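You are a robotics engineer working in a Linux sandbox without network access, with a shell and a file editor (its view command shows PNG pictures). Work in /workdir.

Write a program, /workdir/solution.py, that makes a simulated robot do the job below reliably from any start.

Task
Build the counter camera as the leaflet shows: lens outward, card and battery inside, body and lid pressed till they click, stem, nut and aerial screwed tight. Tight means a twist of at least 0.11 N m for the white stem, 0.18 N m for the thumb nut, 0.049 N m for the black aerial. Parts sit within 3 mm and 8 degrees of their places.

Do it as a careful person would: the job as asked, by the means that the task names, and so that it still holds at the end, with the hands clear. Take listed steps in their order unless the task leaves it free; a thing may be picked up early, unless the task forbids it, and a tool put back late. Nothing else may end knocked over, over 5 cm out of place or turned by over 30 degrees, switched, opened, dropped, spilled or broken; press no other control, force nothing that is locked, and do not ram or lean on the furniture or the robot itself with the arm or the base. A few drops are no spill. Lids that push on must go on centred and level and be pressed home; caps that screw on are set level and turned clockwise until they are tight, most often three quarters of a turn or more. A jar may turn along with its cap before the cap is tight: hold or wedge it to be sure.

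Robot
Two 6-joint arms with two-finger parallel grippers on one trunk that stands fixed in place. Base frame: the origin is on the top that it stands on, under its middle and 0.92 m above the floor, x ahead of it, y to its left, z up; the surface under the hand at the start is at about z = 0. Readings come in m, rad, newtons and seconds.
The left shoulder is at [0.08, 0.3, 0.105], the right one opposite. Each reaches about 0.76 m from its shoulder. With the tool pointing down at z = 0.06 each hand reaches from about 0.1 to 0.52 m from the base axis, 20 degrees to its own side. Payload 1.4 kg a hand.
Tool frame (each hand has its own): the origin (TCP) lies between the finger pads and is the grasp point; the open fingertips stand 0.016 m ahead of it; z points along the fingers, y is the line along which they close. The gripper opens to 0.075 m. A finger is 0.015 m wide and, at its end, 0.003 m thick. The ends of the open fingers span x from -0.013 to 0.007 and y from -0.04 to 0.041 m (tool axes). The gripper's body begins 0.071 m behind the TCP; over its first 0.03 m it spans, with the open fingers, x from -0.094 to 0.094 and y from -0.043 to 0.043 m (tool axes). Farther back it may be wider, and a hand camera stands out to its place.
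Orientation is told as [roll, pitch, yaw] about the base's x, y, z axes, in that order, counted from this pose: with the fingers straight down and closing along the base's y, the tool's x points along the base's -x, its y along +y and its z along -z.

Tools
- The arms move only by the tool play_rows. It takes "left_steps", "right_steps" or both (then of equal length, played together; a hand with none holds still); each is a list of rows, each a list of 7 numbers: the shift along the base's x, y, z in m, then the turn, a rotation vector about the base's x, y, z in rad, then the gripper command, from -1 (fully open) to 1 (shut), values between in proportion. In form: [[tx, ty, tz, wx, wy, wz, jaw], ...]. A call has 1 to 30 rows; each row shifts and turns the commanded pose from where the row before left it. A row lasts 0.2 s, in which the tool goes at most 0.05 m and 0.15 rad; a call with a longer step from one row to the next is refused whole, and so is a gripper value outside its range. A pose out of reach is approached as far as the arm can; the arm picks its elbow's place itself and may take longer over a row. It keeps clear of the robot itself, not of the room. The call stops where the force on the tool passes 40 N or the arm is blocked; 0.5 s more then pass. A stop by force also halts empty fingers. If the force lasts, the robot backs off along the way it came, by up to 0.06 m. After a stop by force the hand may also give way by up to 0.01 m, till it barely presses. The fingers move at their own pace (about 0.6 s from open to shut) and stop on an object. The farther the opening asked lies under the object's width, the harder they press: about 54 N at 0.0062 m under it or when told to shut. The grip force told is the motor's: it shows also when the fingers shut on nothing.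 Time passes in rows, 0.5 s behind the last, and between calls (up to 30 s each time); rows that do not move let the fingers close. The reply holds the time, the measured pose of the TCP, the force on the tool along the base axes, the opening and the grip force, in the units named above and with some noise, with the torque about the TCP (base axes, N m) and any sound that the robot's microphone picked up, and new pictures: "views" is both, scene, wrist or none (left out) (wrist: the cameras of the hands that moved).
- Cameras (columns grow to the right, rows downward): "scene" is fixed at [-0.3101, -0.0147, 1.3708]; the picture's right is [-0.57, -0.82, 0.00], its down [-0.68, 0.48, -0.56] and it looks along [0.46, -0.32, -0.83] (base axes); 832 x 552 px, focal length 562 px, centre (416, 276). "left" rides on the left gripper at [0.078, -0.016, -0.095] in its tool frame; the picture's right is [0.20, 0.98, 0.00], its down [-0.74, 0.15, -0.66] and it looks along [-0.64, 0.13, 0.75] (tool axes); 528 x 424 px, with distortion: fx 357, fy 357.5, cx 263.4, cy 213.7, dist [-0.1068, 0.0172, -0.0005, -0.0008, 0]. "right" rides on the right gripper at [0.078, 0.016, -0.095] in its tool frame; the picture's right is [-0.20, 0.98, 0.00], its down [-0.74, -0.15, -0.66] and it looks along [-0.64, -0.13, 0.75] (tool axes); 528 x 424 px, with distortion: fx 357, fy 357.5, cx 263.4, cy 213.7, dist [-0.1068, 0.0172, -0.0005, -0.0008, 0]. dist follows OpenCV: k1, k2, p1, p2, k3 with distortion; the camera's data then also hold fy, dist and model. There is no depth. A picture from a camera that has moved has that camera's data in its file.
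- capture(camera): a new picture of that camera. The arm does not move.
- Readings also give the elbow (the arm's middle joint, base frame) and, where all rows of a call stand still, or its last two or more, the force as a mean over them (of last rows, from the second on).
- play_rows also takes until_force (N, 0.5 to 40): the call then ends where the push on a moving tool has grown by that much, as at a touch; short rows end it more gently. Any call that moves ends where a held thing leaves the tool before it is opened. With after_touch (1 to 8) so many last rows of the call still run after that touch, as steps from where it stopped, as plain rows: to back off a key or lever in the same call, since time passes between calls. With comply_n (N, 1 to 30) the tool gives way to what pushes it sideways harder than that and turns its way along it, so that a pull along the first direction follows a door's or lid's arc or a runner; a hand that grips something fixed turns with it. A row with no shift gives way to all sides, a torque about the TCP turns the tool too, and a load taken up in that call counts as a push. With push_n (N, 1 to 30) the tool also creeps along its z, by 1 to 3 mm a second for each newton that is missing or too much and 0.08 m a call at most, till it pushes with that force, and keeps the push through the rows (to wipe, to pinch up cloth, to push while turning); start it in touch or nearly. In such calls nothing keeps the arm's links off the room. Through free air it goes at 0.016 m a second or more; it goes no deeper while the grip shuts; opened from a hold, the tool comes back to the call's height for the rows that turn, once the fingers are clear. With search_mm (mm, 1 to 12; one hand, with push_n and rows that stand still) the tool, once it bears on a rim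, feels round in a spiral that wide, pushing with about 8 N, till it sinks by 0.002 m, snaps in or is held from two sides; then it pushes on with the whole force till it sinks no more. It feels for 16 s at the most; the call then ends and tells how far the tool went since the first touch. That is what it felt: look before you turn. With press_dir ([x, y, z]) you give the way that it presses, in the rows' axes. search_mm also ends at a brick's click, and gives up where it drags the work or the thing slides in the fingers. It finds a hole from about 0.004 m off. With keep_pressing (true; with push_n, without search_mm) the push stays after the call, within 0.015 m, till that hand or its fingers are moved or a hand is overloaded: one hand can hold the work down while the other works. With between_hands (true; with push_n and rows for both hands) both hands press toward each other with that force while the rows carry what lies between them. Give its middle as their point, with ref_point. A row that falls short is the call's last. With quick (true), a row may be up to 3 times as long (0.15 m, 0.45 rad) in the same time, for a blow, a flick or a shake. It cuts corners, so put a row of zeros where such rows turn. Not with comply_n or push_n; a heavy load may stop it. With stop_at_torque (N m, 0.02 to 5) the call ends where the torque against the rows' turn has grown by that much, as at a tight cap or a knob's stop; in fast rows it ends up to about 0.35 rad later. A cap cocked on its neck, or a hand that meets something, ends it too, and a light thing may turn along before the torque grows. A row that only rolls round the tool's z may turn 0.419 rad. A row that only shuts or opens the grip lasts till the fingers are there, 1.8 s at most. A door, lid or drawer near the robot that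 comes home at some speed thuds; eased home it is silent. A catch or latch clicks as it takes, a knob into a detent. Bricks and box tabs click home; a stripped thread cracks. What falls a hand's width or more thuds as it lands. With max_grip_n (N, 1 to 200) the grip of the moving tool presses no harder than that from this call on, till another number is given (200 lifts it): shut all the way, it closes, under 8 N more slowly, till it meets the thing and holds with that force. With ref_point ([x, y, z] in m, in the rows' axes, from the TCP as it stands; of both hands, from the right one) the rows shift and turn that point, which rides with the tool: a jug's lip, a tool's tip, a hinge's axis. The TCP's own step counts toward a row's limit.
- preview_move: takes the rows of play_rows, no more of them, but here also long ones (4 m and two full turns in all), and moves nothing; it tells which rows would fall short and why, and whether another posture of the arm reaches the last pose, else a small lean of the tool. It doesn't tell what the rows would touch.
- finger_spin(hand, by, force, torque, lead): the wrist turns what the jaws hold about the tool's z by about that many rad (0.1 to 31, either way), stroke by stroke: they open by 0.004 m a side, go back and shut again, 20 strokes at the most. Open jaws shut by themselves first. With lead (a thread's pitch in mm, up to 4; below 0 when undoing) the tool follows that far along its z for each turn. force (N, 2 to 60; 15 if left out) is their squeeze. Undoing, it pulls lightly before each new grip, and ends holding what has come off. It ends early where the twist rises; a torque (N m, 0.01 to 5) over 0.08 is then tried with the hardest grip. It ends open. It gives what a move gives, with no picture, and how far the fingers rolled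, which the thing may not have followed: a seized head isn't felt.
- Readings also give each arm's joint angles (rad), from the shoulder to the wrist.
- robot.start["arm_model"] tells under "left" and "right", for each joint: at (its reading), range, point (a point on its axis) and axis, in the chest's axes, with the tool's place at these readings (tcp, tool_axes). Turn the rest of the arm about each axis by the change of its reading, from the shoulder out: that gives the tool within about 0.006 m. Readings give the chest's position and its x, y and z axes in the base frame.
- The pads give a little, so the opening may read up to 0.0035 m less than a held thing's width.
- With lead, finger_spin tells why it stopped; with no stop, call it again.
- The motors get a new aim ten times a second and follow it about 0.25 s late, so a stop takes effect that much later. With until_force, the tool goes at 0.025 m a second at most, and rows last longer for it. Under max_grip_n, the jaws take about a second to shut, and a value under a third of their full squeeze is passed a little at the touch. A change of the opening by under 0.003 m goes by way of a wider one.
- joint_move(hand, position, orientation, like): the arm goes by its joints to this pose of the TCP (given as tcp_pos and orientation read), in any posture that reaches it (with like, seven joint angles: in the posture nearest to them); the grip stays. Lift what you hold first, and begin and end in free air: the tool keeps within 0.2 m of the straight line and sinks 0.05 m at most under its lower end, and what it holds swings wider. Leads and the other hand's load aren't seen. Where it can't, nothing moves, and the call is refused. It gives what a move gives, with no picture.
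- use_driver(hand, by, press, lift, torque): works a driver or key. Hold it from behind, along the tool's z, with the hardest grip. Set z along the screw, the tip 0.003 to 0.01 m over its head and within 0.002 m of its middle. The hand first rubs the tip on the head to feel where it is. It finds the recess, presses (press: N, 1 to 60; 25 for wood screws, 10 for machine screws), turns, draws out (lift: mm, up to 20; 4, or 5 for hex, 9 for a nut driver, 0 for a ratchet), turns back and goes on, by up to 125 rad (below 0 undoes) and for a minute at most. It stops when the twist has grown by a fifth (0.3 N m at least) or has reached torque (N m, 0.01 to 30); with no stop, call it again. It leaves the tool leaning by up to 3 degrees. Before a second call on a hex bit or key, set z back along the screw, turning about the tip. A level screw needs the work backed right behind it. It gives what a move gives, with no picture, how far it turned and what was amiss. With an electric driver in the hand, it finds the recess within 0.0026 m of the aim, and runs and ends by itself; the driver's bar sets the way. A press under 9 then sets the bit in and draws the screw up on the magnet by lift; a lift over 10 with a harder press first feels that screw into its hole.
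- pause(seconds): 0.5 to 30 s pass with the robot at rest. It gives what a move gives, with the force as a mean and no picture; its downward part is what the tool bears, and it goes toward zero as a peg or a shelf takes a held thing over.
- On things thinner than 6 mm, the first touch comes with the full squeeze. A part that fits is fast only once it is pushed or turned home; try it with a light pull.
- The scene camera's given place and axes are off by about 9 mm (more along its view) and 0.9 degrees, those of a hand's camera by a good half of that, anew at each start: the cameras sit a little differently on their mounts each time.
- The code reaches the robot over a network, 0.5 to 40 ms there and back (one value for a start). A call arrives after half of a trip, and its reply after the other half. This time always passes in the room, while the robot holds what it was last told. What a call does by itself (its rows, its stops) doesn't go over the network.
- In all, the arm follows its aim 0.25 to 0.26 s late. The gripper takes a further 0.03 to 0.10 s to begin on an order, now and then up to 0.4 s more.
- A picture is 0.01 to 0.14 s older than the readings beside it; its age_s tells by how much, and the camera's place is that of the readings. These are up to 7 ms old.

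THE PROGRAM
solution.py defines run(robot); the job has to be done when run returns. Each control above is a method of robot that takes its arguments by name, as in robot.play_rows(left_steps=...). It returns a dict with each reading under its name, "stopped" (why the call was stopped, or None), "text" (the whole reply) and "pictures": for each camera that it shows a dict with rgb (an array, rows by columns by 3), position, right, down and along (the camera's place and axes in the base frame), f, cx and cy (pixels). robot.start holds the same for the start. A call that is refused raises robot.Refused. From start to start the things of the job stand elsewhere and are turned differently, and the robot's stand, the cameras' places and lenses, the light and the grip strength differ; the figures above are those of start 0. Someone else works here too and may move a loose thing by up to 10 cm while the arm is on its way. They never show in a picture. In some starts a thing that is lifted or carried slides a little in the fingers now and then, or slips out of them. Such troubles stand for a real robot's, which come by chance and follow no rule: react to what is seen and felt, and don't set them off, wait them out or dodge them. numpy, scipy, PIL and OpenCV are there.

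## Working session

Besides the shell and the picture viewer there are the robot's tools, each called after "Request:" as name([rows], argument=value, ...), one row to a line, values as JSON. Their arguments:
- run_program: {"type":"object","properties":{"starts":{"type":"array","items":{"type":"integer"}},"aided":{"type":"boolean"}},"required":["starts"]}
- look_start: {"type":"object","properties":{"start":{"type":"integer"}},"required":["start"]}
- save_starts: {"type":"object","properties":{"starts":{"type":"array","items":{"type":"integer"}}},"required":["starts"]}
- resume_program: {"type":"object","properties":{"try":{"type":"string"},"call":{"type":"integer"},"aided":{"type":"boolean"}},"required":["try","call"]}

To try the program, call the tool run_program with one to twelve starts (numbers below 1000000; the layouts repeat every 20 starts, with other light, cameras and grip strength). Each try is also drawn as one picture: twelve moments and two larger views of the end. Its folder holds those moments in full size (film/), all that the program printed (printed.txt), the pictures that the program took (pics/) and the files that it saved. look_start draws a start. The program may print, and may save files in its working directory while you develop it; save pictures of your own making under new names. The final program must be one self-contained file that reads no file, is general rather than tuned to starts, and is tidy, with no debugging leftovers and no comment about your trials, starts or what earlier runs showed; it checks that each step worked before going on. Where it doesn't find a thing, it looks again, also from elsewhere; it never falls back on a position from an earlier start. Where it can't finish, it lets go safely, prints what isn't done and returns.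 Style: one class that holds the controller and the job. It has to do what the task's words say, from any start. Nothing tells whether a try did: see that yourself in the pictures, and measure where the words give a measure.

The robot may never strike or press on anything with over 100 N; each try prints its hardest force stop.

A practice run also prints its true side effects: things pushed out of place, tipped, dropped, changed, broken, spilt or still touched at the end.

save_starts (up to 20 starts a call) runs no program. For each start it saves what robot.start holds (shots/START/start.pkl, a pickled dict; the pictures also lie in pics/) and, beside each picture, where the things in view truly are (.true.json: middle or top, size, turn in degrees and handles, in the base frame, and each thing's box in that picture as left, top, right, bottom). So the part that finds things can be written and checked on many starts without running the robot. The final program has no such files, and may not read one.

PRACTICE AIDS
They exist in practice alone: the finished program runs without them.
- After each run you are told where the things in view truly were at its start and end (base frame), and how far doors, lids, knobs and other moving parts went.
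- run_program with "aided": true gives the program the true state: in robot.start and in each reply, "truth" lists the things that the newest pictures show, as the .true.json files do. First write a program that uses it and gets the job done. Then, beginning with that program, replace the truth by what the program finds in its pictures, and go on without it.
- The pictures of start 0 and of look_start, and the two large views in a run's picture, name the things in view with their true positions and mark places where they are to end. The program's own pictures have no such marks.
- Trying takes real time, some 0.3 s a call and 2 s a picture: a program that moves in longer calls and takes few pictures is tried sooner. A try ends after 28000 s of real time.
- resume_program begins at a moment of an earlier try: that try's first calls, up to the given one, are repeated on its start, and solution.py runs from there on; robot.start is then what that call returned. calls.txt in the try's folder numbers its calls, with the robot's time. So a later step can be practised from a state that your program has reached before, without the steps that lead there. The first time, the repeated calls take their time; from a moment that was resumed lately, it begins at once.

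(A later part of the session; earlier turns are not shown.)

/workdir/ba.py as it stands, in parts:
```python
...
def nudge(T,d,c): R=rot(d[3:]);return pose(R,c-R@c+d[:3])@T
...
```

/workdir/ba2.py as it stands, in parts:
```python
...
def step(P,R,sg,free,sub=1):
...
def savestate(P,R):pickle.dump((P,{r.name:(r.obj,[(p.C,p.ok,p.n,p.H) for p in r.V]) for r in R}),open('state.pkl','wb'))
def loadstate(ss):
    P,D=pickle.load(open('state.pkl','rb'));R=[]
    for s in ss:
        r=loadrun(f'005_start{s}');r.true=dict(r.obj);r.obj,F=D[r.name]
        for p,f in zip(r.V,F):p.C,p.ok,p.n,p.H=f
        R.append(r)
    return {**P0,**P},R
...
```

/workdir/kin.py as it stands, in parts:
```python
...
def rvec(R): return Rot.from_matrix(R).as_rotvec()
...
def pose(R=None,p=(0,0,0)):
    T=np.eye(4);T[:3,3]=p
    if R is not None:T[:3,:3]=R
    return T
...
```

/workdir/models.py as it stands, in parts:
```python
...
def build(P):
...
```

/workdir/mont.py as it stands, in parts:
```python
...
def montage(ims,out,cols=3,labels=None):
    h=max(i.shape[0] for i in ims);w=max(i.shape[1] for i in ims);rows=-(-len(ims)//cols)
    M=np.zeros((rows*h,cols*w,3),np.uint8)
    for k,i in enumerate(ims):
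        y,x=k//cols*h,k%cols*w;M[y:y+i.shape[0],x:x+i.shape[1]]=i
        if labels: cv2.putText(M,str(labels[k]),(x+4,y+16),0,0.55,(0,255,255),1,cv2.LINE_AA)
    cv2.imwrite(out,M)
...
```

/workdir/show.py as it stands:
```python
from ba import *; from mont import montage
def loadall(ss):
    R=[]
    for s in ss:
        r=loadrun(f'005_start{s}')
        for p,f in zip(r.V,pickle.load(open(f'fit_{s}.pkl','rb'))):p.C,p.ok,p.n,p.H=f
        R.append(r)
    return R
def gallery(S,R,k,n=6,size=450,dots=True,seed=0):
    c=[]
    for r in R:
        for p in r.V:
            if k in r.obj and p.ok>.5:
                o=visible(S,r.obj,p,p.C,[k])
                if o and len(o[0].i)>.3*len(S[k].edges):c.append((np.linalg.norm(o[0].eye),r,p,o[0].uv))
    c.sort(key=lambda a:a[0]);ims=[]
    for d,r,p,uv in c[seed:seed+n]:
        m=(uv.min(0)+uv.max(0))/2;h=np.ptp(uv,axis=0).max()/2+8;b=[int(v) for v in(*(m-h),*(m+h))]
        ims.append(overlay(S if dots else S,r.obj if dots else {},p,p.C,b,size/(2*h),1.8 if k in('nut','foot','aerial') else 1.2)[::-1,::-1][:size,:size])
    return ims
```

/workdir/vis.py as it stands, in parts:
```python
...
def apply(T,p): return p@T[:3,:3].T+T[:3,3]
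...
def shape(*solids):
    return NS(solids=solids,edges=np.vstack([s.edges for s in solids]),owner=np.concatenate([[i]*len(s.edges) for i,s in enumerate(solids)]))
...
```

```bash
cd /workdir; cat > t1.py <<'E'
from ba2 import *
P,R=loadstate([0,8,23])
P.update(b_soft=.5,g_r=3.1,y_y1=-3,y_y0=-25,k_y0=3.5,k_y1=9,k_x=13.5,y_x=18.5)
for sg in(2,1.5,1.2,1.2):step(P,R,sg,[k for k in P if k not in('o_h','b_soft')])
savestate(P,R);print({k:round(float(v),1) for k,v in P.items()})
S=build(P)
montage(gallery(S,R,'body',6,600)+gallery(S,R,'foot',1,600,seed=2)+gallery(S,R,'stem',1,600)+gallery(S,R,'nut',1,600),'v/a.png',3)
E
OMP_NUM_THREADS=1 python3 t1.py | tail -2
```

```text
1.2 {'foot': '0.75', 'battery': '0.71', 'nut': '0.79', 'body': '0.65', 'lid': '0.76', 'board': '0.56', 'card': '0.70', 'block': '0.79', 'arm': '0.77', 'stem': '0.84', 'aerial': '0.89'}
{'f_h': 13.0, 'f_soft': 2.1, 'f_r': 61.9, 'f_hr': 13.5, 'f_hz': 21.5, 'f_sr': 3.4, 'f_sz': 33.7, 's_r': 11.0, 's_h': 74.8, 's_sr': 2.8, 's_top': 100.1, 's_soft': 0.4, 'a_r': 6.7, 'a_z1': 42.0, 'a_z2': 52.0, 'a_r2': 5.5, 'a_r3': 4.2, 'a_top': 87.1, 'n_r': 14.4, 'n_h': 15.0, 'n_hole': 3.0, 'm_by': 44.3, 'm_br': 12.9, 'm_bh': 13.8, 'm_hole': 3.0, 'm_nw': 11.8, 'm_nh': 5.6, 'm_cx': 24.2, 'm_cy0': -57.0, 'm_cy1': -2.6, 'm_ch': 13.6, 'm_wall': 3.0, 'b_x': 27.9, 'b_y0': -33.1, 'b_y1': 38.3, 'b_z0': 9.3, 'b_z1': 61.1, 'b_soft': 0.5, 'c_x': 24.5, 'c_y0': -29.3, 'c_y1': 12.8, 'c_z': 67.2, 'g_y': 27.5, 'g_r': 2.9, 'g_z': 72.6, 'y_x': 18.2, 'y_y0': -25.8, 'y_y1': -4.4, 'k_x': 13.4, 'k_y0': 3.6, 'k_y1': 8.1, 'p_x': 19.3, 'p_y0': -19.6, 'p_y1': 25.3, 'l_z': 35.6, 'l_r': 19.6, 'l_t': 3.3, 'l_r2': 9.4, 'l_t2': 7.4, 'd_x': 28.0, 'd_y': 25.0, 'd_h': 23.0, 'd_soft': 1.5, 't_x': 17.0, 't_y': 9.1, 't_h': 57.0, 't_soft': 2.1, 'r_x': 11.9, 'r_y':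 1.0, 'r_h': 31.6, 'o_x': 59.6, 'o_y': 119.6, 'o_h': 8.0, 'o_soft': 1.8, 'q_x': 25.9, 'q_y': 49.8, 'q_h': 19.9, 'q_soft': 0.7, 'q_px': 18.6, 'q_py0': 13.3, 'q_py1': 34.2, 'o_r1': 22.5, 'o_r2': -54.7, 'o_r3': -80.1, 'o_rx0': -55.5, 'o_rx1': 2.0, 'o_rw': 2.5, 'o_rh': 12.3, 'o_rh1': 12.9}
```

View /workdir/v/a.png

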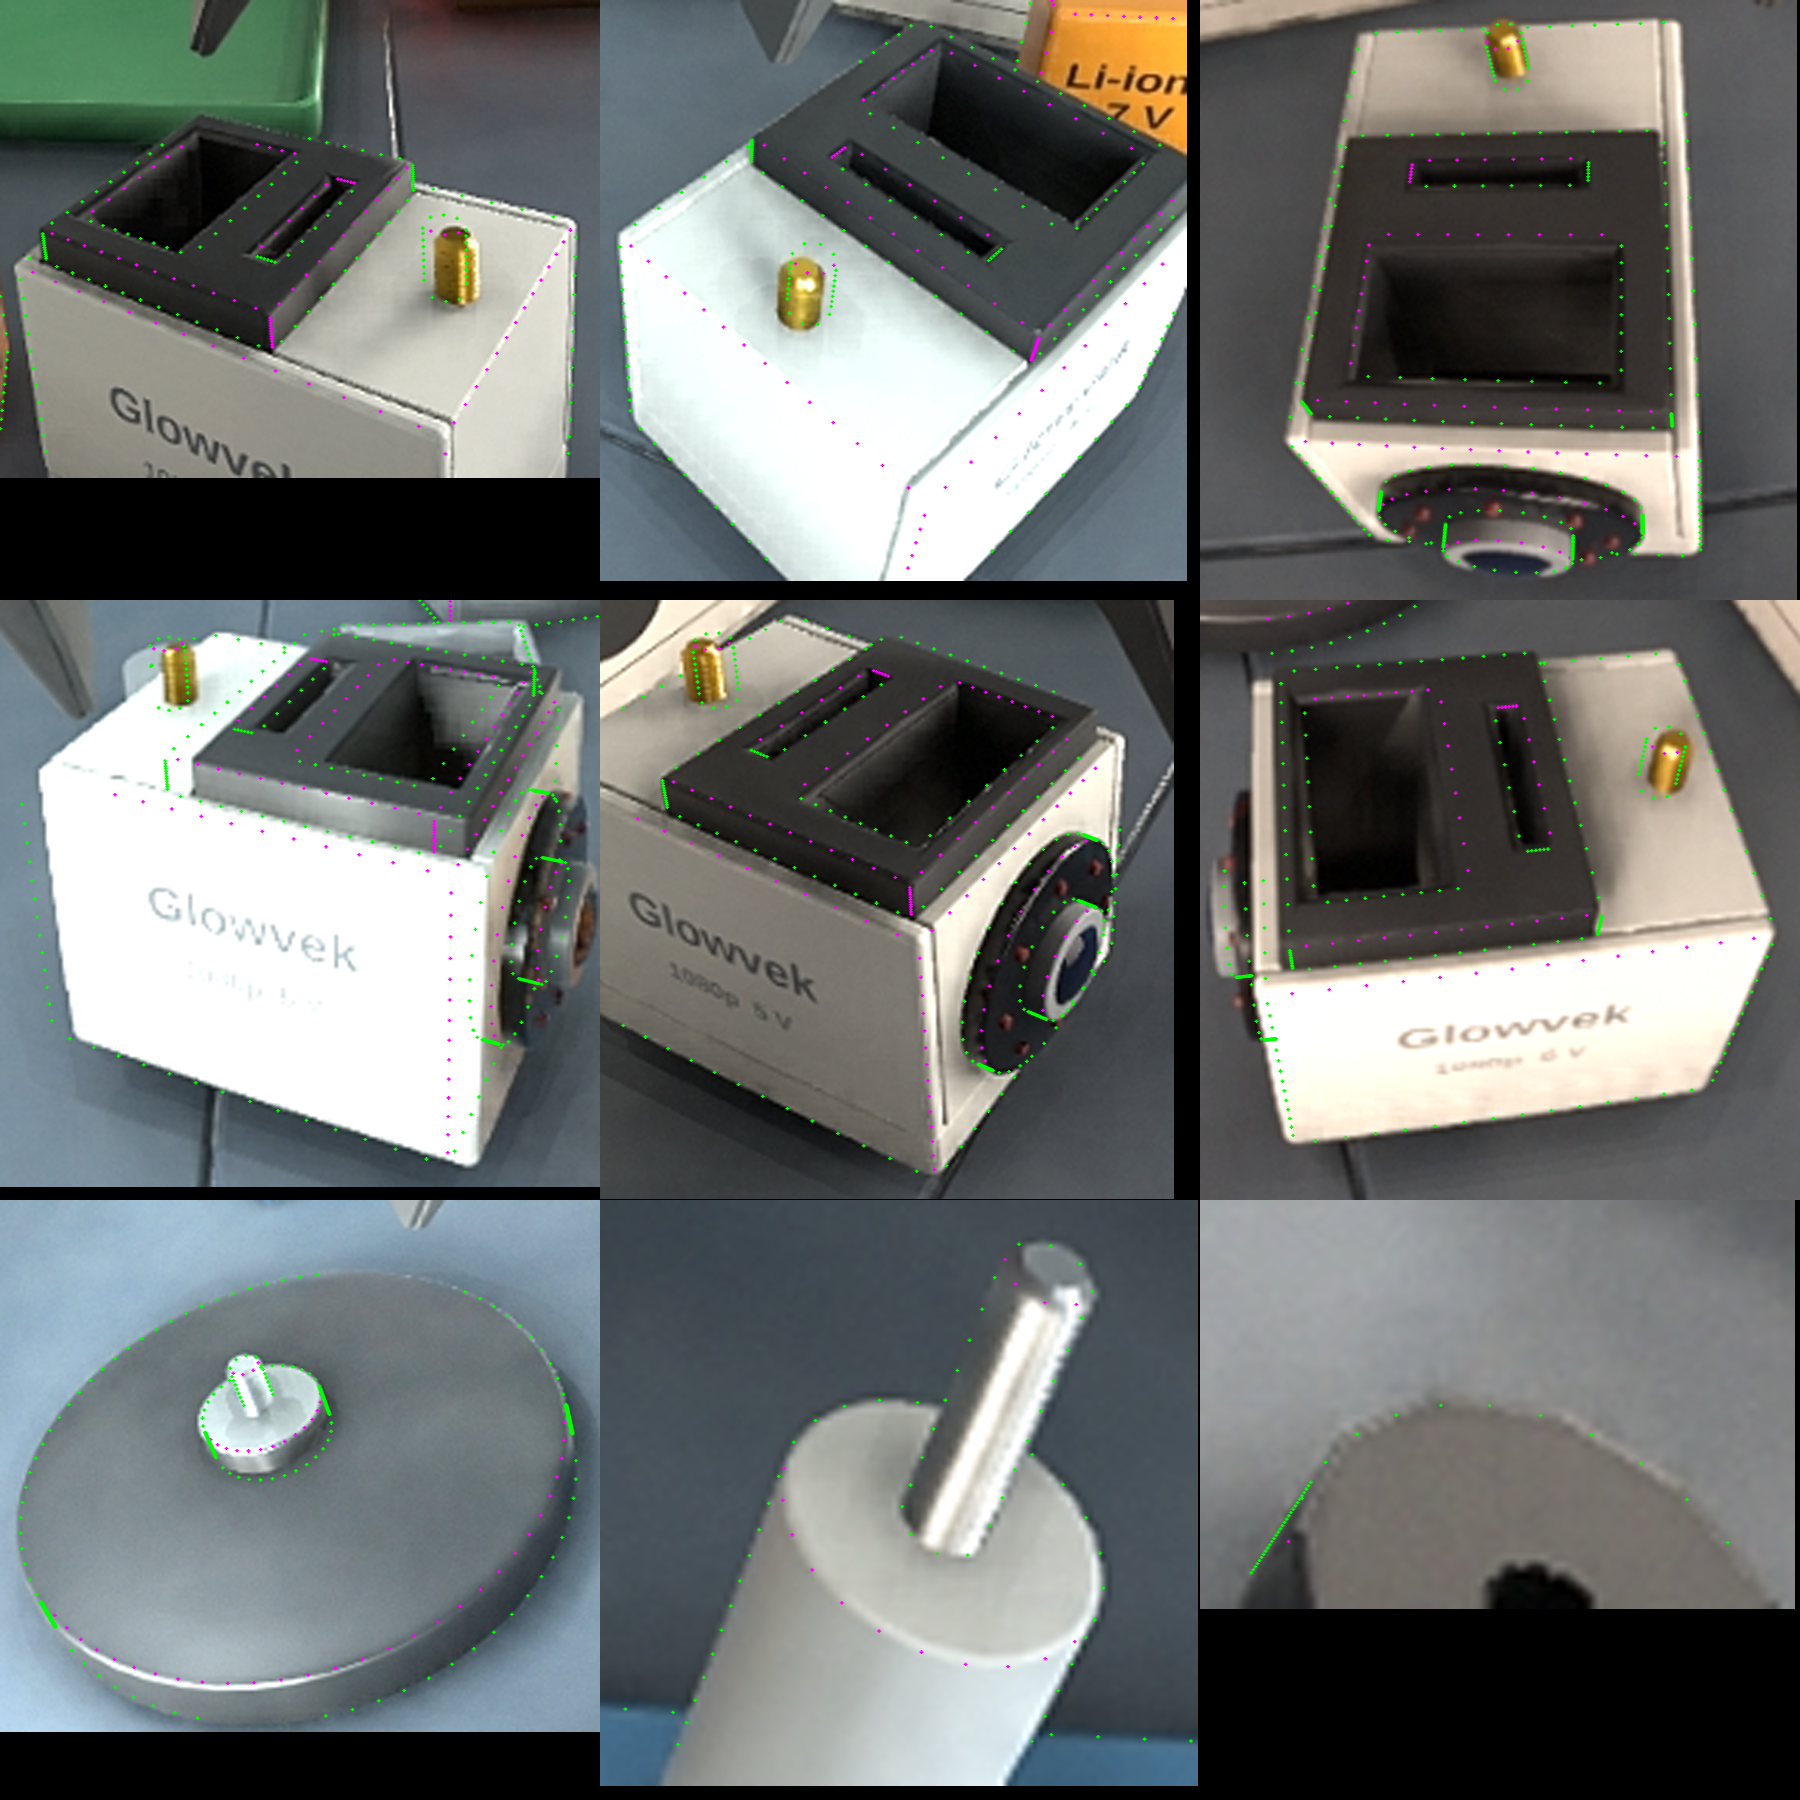

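```bash
cd /workdir; cat > kc.py <<'E'
from ba2 import *
from scipy.optimize import least_squares
np.set_printoptions(linewidth=220,suppress=True,precision=1)
def torque(a,q):
    T,P,A=a.fk(q,True)
    M=[(1,1.5,(P[1]+P[2])/2),(2,1.0,(P[2]+P[3])/2),(3,.47,(P[3]+P[4])/2),(4,.4,P[5]),(5,.7,apply(T,np.array([0,0,-.1])))]
    return np.array([sum(-9.81*m*np.cross(A[j],c-P[j])[2] for l,m,c in M if l>=j) for j in range(6)])
def feats(a,p,model):
    t=torque(a,p.q);F=[np.eye(6)]
    if 'g' in model:F.append(np.diag(t)[:,1:5])
    if 's' in model:F.append(np.diag(np.tanh(t/.05))[:,3:5])
    if 'd' in model:F.append(np.diag(np.tanh(p.dq/.02)))
    if 'k' in model:F.append(np.diag(p.q-a.at))
    return np.hstack(F)
def predict(a,p,F,x,geo=False):
    E=inv(p.tool)@p.T;C=a.fk(p.q+F@x[6:6+F.shape[1]])@inv(a.fk(p.q))@p.tool@E@pose(rot(x[3:6]),x[:3])
    if geo:C=nudge(C,x[-6:],np.array([.06,.3 if p.hand=='left' else -.3,0.05]))
    return C
def calib(r,h,model,V=None):
    a=r.arms[h];V=V or [p for p in r.V if p.hand==h and p.ok>.62 and p.H is not None];F=[feats(a,p,model) for p in V];n=6+F[0].shape[1]+6*('b' in model)
    W=[np.linalg.cholesky(inv(4*inv(p.H)+np.diag([.0004**2]*3+[.002**2]*3))).T for p in V]
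    def err(x):
        out=[]
        for p,f in zip(V,F):
            C=predict(a,p,f,x,'b' in model);out.append(np.r_[p.C[:3,3]-C[:3,3],rvec(p.C[:3,:3]@C[:3,:3].T)])
        return np.array(out)
    f=lambda x:np.r_[np.concatenate([w@e for w,e in zip(W,err(x))]),x/.05]
    x=least_squares(f,np.zeros(n),loss='soft_l1',f_scale=1.5,max_nfev=12,x_scale=.01).x
    return x,err(x),V
if __name__=='__main__':
    P,R=loadstate([0,8,23])
    for r in R:
        for h in('left','right'):
            for model in('','g','gs','gsd','gsdk','gsdb'):
                x,e,V=calib(r,h,model);print(r.name[4:],h,'%-5s'%model,len(V),np.median(np.abs(e),0)*1480,x*1000 if model in('g','gsd','gsdk','gsdb') else '')
E
export OMP_NUM_THREADS=1; time python3 kc.py
```

```text
start0 left       42 [3.  4.3 2.1 6.  6.4 4.4] 
start0 left g     42 [2.2 4.4 1.7 6.8 5.2 4.5] [  0.7   3.1   0.5   6.6 -33.1  16.9 -12.5  27.1 -51.7  39.    2.3 -22.7  -0.7   7.7  -7.9 -11.7]
start0 left gs    42 [2.2 4.4 1.9 6.8 6.9 4.3] 
start0 left gsd   42 [2.5 3.2 1.4 7.4 6.3 3.5] [  1.1   3.    1.    8.3 -37.1  22.7 -12.6  24.2 -56.6  29.5   1.3 -15.2  -0.5   8.6  -4.7 -10.6   8.9   1.2  -3.6  -0.7  -0.2   1.1   0.3  -0.5]
start0 left gsdk  42 [2.5 3.3 1.7 6.  6.4 5.2] [  0.2   3.7   0.6   6.  -31.5  15.3  -6.2  48.  -52.1  19.6   2.5 -22.6  -3.6   9.3  -6.7 -17.5  12.5   1.8  -2.7   0.1   0.6   1.5   0.8  -0.6  -6.6  15.  -10.4 -12.1  -6.8  -0.5]
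start0 left gsdb  42 [0.9 0.7 0.8 2.  2.8 2. ] [ -0.4   3.7   0.2   6.2 -22.6  13.    1.4  -4.3  -5.5  18.3  -3.4 -16.4   0.9   1.6   1.4   4.2  31.6   0.6  -2.1  -0.4   0.    0.1  -0.8  -0.7  10.6   0.3  -3.3   2.7  -6.5  -1.4]
start0 right       44 [1.3 1.1 1.4 6.  5.6 4. ] 
start0 right g     44 [1.  0.9 1.  4.5 4.6 4.1] [  2.9  -5.3  -1.3  -2.3  -3.7  13.9   0.1 -10.7 -12.2  -0.3   3.8  -0.2   1.1   3.3   7.8  12.1]
start0 right gs    44 [1.  0.9 0.9 4.4 4.5 3.9] 
start0 right gsd   44 [1.  0.8 1.  4.2 5.1 2.6] [  2.   -5.   -1.6  -3.    0.7   9.1   0.1 -10.1  -8.4  -1.7   3.7   6.5   1.1   2.8   4.3  12.6   1.7  -0.2  -1.9  -0.3  -0.3  -0.1  -0.8  -0.4]
start0 right gsdk  44 [0.9 0.8 1.  4.3 4.8 2.4] [ 2.  -5.5 -0.9 -4.5  0.9  9.1 -2.1 -3.8 -8.8  1.3  3.4  6.3  0.4  2.5  4.4  4.9  1.6  0.  -2.2 -0.1 -0.1 -0.2 -0.7 -0.4  2.6  5.  -1.2 -1.6 -5.5  0.1]
start0 right gsdb  44 [0.5 0.6 0.8 2.8 2.8 1.7] [  1.9  -4.9  -1.4  -2.1  -0.1   9.8   0.2   0.4 -14.1   3.8  -2.7   7.6   0.7   2.4   1.2  10.2   1.7   0.4  -2.3   0.   -0.   -0.4  -0.8  -0.2   0.8  -1.6  -1.8  -1.9 -10.5   0.2]
start8 left       45 [2.8 1.5 1.4 4.5 5.7 3.8] 
start8 left g     45 [2.6 1.7 1.2 5.3 5.8 3.7] [  2.1   0.3   3.8   3.5 -12.8  22.5  14.7   1.1 -12.3  -2.4  21.7 -16.2   0.7   0.   11.5  18.1]
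start8 left gs    45 [2.6 1.6 1.2 5.7 5.8 3.6] 
start8 left gsd   45 [2.  1.2 1.2 5.7 5.5 3.7] [  2.8  -0.2   4.4   4.3 -15.2  25.6  15.4   1.1 -18.    0.8  22.  -11.9   0.8   0.3   8.1  25.6   0.8  -0.3  -3.4  -0.1   0.2  -0.6  -0.1   0.5]
start8 left gsdk  45 [1.9 1.1 1.3 5.8 5.8 3.6] [  3.7   1.    3.2   5.1 -18.3  29.4  18.4 -35.2  21.3  -6.4  22.3  -6.9   5.1  -6.3  11.4  28.1   1.1  -0.4  -2.5  -0.4  -0.1   0.1  -0.5   1.2  -4.8 -29.7   6.6   1.6   4.7  -1.1]
start8 left gsdb  45 [0.6 0.6 0.8 2.5 2.4 1.7] [  2.6   0.8   3.5   3.8 -10.6  15.2   3.3   2.4   3.1 -10.   18.2 -29.5   0.9   0.2   5.9  20.   -0.6  -0.1  -2.3  -0.3   0.3  -0.2  -0.5  -0.3   0.   -3.6   1.5  -0.2 -11.9  -3.3]
start8 right       34 [1.6 1.5 1.3 3.7 6.2 2.4] 
start8 right g     34 [1.3 0.8 1.2 4.4 3.9 2.3] [  3.1  -5.5  -8.5   1.6 -19.9  30.1   2.1 -12.6 -19.5  -2.7  22.1  26.4   0.9   5.    8.3   2.4]
start8 right gs    34 [1.3 0.9 1.1 4.6 3.7 2.5] 
start8 right gsd   34 [1.2 0.8 1.1 3.5 3.3 2.4] [  3.7  -4.8  -9.3   1.6 -23.1  33.3   2.1 -12.  -18.   -7.1  21.7  22.3   0.9   5.4   8.1  -0.9   0.3   1.   -1.1  -0.3  -0.7   0.9  -0.3  -0.4]
start8 right gsdk  34 [1.2 0.9 1.2 3.7 4.2 2.4] [  3.4  -5.3  -8.8   2.1 -21.8  31.8  -0.3  21.2 -41.4  -4.2  21.9  24.1  -2.8   9.4   6.7   2.5   0.3   0.6  -1.9  -0.3  -0.6   0.9  -0.5  -0.1   3.4  30.2  -0.1   0.9   1.3  -0.2]
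start8 right gsdb  34 [1.  0.9 0.7 3.4 3.  2.1] [  2.9  -5.5  -8.5   4.4 -19.9  27.6   1.8   3.3 -18.1  -3.3  17.8  31.8   0.6   4.3   6.3   7.9   0.7   0.7  -1.7  -0.7  -1.    0.4  -1.2  -0.7   1.1  -1.3  -0.8   4.1 -14.9   1.8]
start23 left       40 [ 6.4  3.6  2.8 13.7 21.7  5.8] 
start23 left g     40 [ 4.9  3.5  1.8  9.9 16.   5. ] [ -5.9  -1.   -2.8 -18.4  -8.5  20.6  14.8 -45.7  31.7 -49.  -17.6  21.2   3.1   0.6  -3.9  13.9]
start23 left gs    40 [ 4.9  3.5  1.8 10.8 16.7  5. ] 
start23 left gsd   40 [ 4.7  3.8  1.8 11.3 15.9  4.4] [ -5.9  -1.4  -2.7 -17.5  -7.9  19.5  15.8 -43.9  15.3 -48.6 -16.6  20.8   2.7   3.4  -3.1  27.    0.4  -1.6   0.8   2.    0.4   1.2  -0.7  -3.1]
start23 left gsdk  40 [ 4.7  4.   2.1 10.2 19.3  4.9] [  -6.8   -0.    -3.7  -17.2   -6.4   17.8    9.6 -108.8   67.7  -54.9  -17.    16.2   10.    -5.3    6.8   15.7   -0.3   -0.7   -0.8    1.5    0.3    0.6    0.    -3.5    7.   -55.1    4.6   12.8   -0.7    2.5]
start23 left gsdb  40 [0.9 0.9 1.3 4.5 3.9 2.5] [ -7.6  -0.4  -1.3 -12.8  -3.   10.1  -3.3   0.4   1.1 -49.2 -27.9  -4.2   0.7  -0.1   0.7   5.9  -0.3  -0.1  -1.9  -0.3   0.1  -0.3  -0.2  -1.4 -11.3   1.   -1.8  11.1 -14.5   3.3]
start23 right       42 [1.3 1.6 1.4 5.8 5.2 2.9] 
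start23 right g     42 [1.1 1.4 1.4 4.1 3.3 3. ] [  3.9  -0.    6.2  -0.1   8.9   4.5 -10.5  -2.4   6.1  15.5 -10.8  12.9   0.6  -1.9  14.9  16.1]
start23 right gs    42 [1.1 1.4 1.3 3.6 3.  2.9] 
start23 right gsd   42 [1.2 1.2 1.3 4.  3.5 2.4] [ 4.1  0.3  5.6 -0.8  9.3  5.4 -9.7 -2.3  7.3 13.6 -9.7 12.9  0.8 -1.8 15.3 11.1 -0.4  0.7 -2.3 -0.6  0.5  0.4 -0.7 -1.2]
start23 right gsdk  42 [1.6 1.2 1.3 3.5 3.5 2.5] [  4.2   0.3   5.4  -0.2   8.5   6.   -8.5   7.4   0.9  14.1 -10.1  11.8  -0.1  -1.   19.6  16.8  -0.5   0.1  -2.1  -0.8   0.1  -0.1  -0.2  -1.2  -1.9  10.    3.6   7.1  -1.4  -0.1]
start23 right gsdb  42 [0.7 0.5 0.5 1.5 2.8 2.4] [  6.3   1.5   5.1  -2.2  -3.3  16.7  -3.3  -4.1  -4.7  25.6 -19.6   1.8   0.7  -0.1   3.    7.    0.7   0.4  -2.2  -0.3  -0.4  -0.9  -1.1  -0.8   4.1  -1.9  -4.   -5.4  -9.5  -3.3]
real	2m45.381s
user	2m44.038s
sys	0m0.768s
```

```bash
cd /workdir; ls -la; wc -l *.py; cat kin.py dev.py
```

```text
total 528
drwxr-xr-x  8 agent agent   4096 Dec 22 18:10 .
drwxr-xr-x 22 root  root    4096 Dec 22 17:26 ..
drwxr-xr-x  2 agent agent   4096 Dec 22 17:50 __pycache__
-rw-r--r--  1 agent agent   4204 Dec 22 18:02 ba.py
-rw-r--r--  1 agent agent   2900 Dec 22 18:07 ba2.py
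-rw-r--r--  1 agent agent    977 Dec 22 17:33 common.py
-rw-r--r--  1 agent agent   3486 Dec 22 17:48 dev.py
-rw-r--r--  1 agent agent  45850 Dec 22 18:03 fit_0.pkl
-rw-r--r--  1 agent agent  45849 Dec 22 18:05 fit_12.pkl
-rw-r--r--  1 agent agent  39239 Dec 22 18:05 fit_16.pkl
-rw-r--r--  1 agent agent  45847 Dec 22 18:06 fit_23.pkl
-rw-r--r--  1 agent agent  45846 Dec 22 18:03 fit_8.pkl
-rw-r--r--  1 agent agent  45846 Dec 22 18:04 fit_9.pkl
-rw-r--r--  1 agent agent   1882 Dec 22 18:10 kc.py
-rw-r--r--  1 agent agent   1717 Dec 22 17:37 kin.py
-rw-r--r--  1 agent agent   1103 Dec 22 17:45 mock.py
-rw-r--r--  1 agent agent   3584 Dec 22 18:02 models.py
-rw-r--r--  1 agent agent    771 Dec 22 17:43 mont.py
drwxr-xr-x  2 agent agent   4096 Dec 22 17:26 pics
drwxr-xr-x 13 agent agent   4096 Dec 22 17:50 runs
drwxr-xr-x 22 agent agent   4096 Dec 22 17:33 shots
-rw-r--r--  1 agent agent    868 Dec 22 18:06 show.py
-rw-r--r--  1 agent agent   1964 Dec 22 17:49 solution.py
drwxr-xr-x  3 agent agent   4096 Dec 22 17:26 start0
-rw-r--r--  1 agent agent 150245 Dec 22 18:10 state.pkl
-rw-r--r--  1 agent agent    409 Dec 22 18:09 t1.py
-rw-r--r--  1 agent agent    694 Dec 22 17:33 tab.py
drwxr-xr-x  2 agent agent   4096 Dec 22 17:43 v
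-rw-r--r--  1 agent agent   5595 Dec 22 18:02 vis.py
-rw-r--r--  1 agent agent    684 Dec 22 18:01 zoom.py
   76 ba.py
   54 ba2.py
   21 common.py
   65 dev.py
   35 kc.py
   38 kin.py
   19 mock.py
   39 models.py
   13 mont.py
   20 show.py
   34 solution.py
    7 t1.py
   12 tab.py
   96 vis.py
   12 zoom.py
  541 total
import numpy as np
from scipy.spatial.transform import Rotation as Rot
R0=np.diag([-1.,1,-1])
def rot(v):
    v=np.asarray(v,float);a=np.linalg.norm(v)
    if a<1e-12: return np.eye(3)
    k=v/a;K=np.array([[0,-k[2],k[1]],[k[2],0,-k[0]],[-k[1],k[0],0]])
    return np.eye(3)+np.sin(a)*K+(1-np.cos(a))*K@K
def rvec(R): return Rot.from_matrix(R).as_rotvec()
def Rof(rpy): return Rot.from_euler('xyz',rpy).as_matrix()@R0
def pose(R=None,p=(0,0,0)):
    T=np.eye(4);T[:3,3]=p
    if R is not None:T[:3,:3]=R
    return T
J=[0,1,3,4,5,6]
class Arm:
    def __init__(s,start,h):
        m=start['arm_model'][h];c=np.array(start['chest position'])
        s.at=np.array(m['at'])[J];s.rng=np.array(m['range'])[J];s.pt=np.array(m['point'])[J]+c
        s.ax=np.array(m['axis'])[J];s.ax/=np.linalg.norm(s.ax,axis=1)[:,None]
        s.T=pose(Rot.from_matrix(np.array(m['tool_axes']).T).as_matrix(),np.array(m['tcp'])+c)
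    def fk(s,q,full=False):
        T=np.eye(4);P=[];A=[]
        for i in range(6):
            P.append(T[:3,:3]@s.pt[i]+T[:3,3]);A.append(T[:3,:3]@s.ax[i])
            R=rot(s.ax[i]*(q[i]-s.at[i]));T=T@pose(R,s.pt[i]-R@s.pt[i])
        T=T@s.T
        return (T,np.array(P),np.array(A)) if full else T
    def ik(s,T,q=None,it=60):
        q=s.at.copy() if q is None else np.array(q)
        for _ in range(it):
            C,P,A=s.fk(q,True)
            e=np.r_[T[:3,3]-C[:3,3],0.3*rvec(T[:3,:3]@C[:3,:3].T)]
            if np.linalg.norm(e)<1e-5:return q,True
            Jm=np.vstack([np.cross(A,C[:3,3]-P).T,0.3*A.T])
            d=np.linalg.solve(Jm.T@Jm+1e-5*np.eye(6),Jm.T@e);q=q+d*min(1,0.4/np.abs(d).max())
        return q,False
    def margin(s,q): return np.minimum(q-s.rng[:,0],s.rng[:,1]-q)
import numpy as np, pickle, os, time, sys
from kin import *
def campose(p): 
    M=np.array([p['right'],p['down'],p['along']]).T
    return pose(Rot.from_matrix(M).as_matrix(),p['position'])
inv=np.linalg.inv
def say(*a):
    with open('log.txt','a') as f: print(*a,file=f)
class X:
    def __init__(s,robot):
        s.r=robot; s.last=robot.start; s.log=[('start',None,robot.start)]
        st=robot.start if 'arm_model' in robot.start else pickle.load(open('/workdir/shots/0/start.pkl','rb'))
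        s.arm={h:Arm(st,h) for h in('left','right')}
        st0=pickle.load(open('/workdir/shots/0/start.pkl','rb'))
        s.eye={h:inv(pose(Rof(st0[h+'_orientation']),st0[h+'_tcp_pos']))@campose(st0['pictures'][h]) for h in('left','right')}
        s.cmd={h:s.read(h) for h in('left','right')}
        s.jaw={'left':-1,'right':-1}
    def read(s,h): return pose(Rof(s.last[h+'_orientation']),s.last[h+'_tcp_pos'])
    def q(s,h): return np.array(s.last[h+'_joint angles'])[J]
    def call(s,n,**k):
        t=time.time()
        r=getattr(s.r,n)(**k); s.log.append((n,k,r))
        if 'left_tcp_pos' in r: s.last=r
        extra=[l for l in r['text'].split('\n') if not any(l.startswith(a) for a in('t:','left_','right_','chest','left joints','right joints'))]
        say('#%d'%(len(s.log)-1),n,round(time.time()-t,1),'t',r.get('t'),extra)
        if r.get('stopped') and 'commanded pose is now' in r['stopped']:
            for h in('left','right'):
                if h+'_steps' in k: s.cmd[h]=s.read(h)
        return r
    def rows(s,h,path,**k):
        rows=[];C=s.cmd[h]
        for T in path:
            rows.append([float(v) for v in[*(T[:3,3]-C[:3,3]),*rvec(T[:3,:3]@C[:3,:3].T),s.jaw[h]]]);C=T
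        s.cmd[h]=C
        while rows:
            part,rows=rows[:30],rows[30:]
            kk=dict(k)
            if rows: kk.pop('views',None)
            r=s.call('play_rows',**{h+'_steps':part},**kk)
            if r.get('stopped') or 'out of reach' in r['text']:
                s.cmd[h]=s.read(h)
                if 'until_force' not in k: raise RuntimeError(r['text'])
                break
        return r
    def line(s,h,T,step=0.03,turn=0.12,still=0,**k):
        C=s.cmd[h];d=T[:3,3]-C[:3,3];w=rvec(T[:3,:3]@C[:3,:3].T)
        n=int(max(1,np.ceil(np.linalg.norm(d)/step),np.ceil(np.linalg.norm(w)/turn)))
        return s.rows(h,[pose(rot(w*i/n)@C[:3,:3],C[:3,3]+d*i/n) for i in range(1,n+1)]+[T]*still,**k)
    def joints(s,h,q,still=1,**k):
        a=s.arm[h];q0,ok=a.ik(s.cmd[h],s.q(h))
        for n in range(1,200):
            P=[a.fk(q0+(q-q0)*i/n) for i in range(n+1)]
            if all(np.linalg.norm(A[:3,3]-B[:3,3])<0.04 and np.linalg.norm(rvec(A[:3,:3]@B[:3,:3].T))<0.135 for A,B in zip(P,P[1:])):break
        return s.rows(h,P[1:]+[P[-1]]*still,**k)
    def go(s,h,T,**k):
        q,ok=s.arm[h].ik(T,s.q(h))
        if not ok or s.arm[h].margin(q).min()<0.03: print('unreachable',q);return None
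        return s.joints(h,q,**k)
    def viewpose(s,h,P,dist,elev,azim,px=(264,110),roll=0):
        d=np.array([np.cos(elev)*np.cos(azim),np.cos(elev)*np.sin(azim),-np.sin(elev)])
        ray=np.array([(px[0]-263.4)/357,(px[1]-213.7)/357,1]);ray=s.eye[h][:3,:3]@ray/np.linalg.norm(ray)
        side=np.array([-np.sin(azim),np.cos(azim),0])
        R=rot(d*roll)@Rot.align_vectors([d,side],[ray,[0,1,0]],weights=[np.inf,1])[0].as_matrix()
        return pose(R,np.array(P)-d*dist-R@s.eye[h][:3,3])
    def save(s): pickle.dump(s.log,open('log.pkl','wb'))
```

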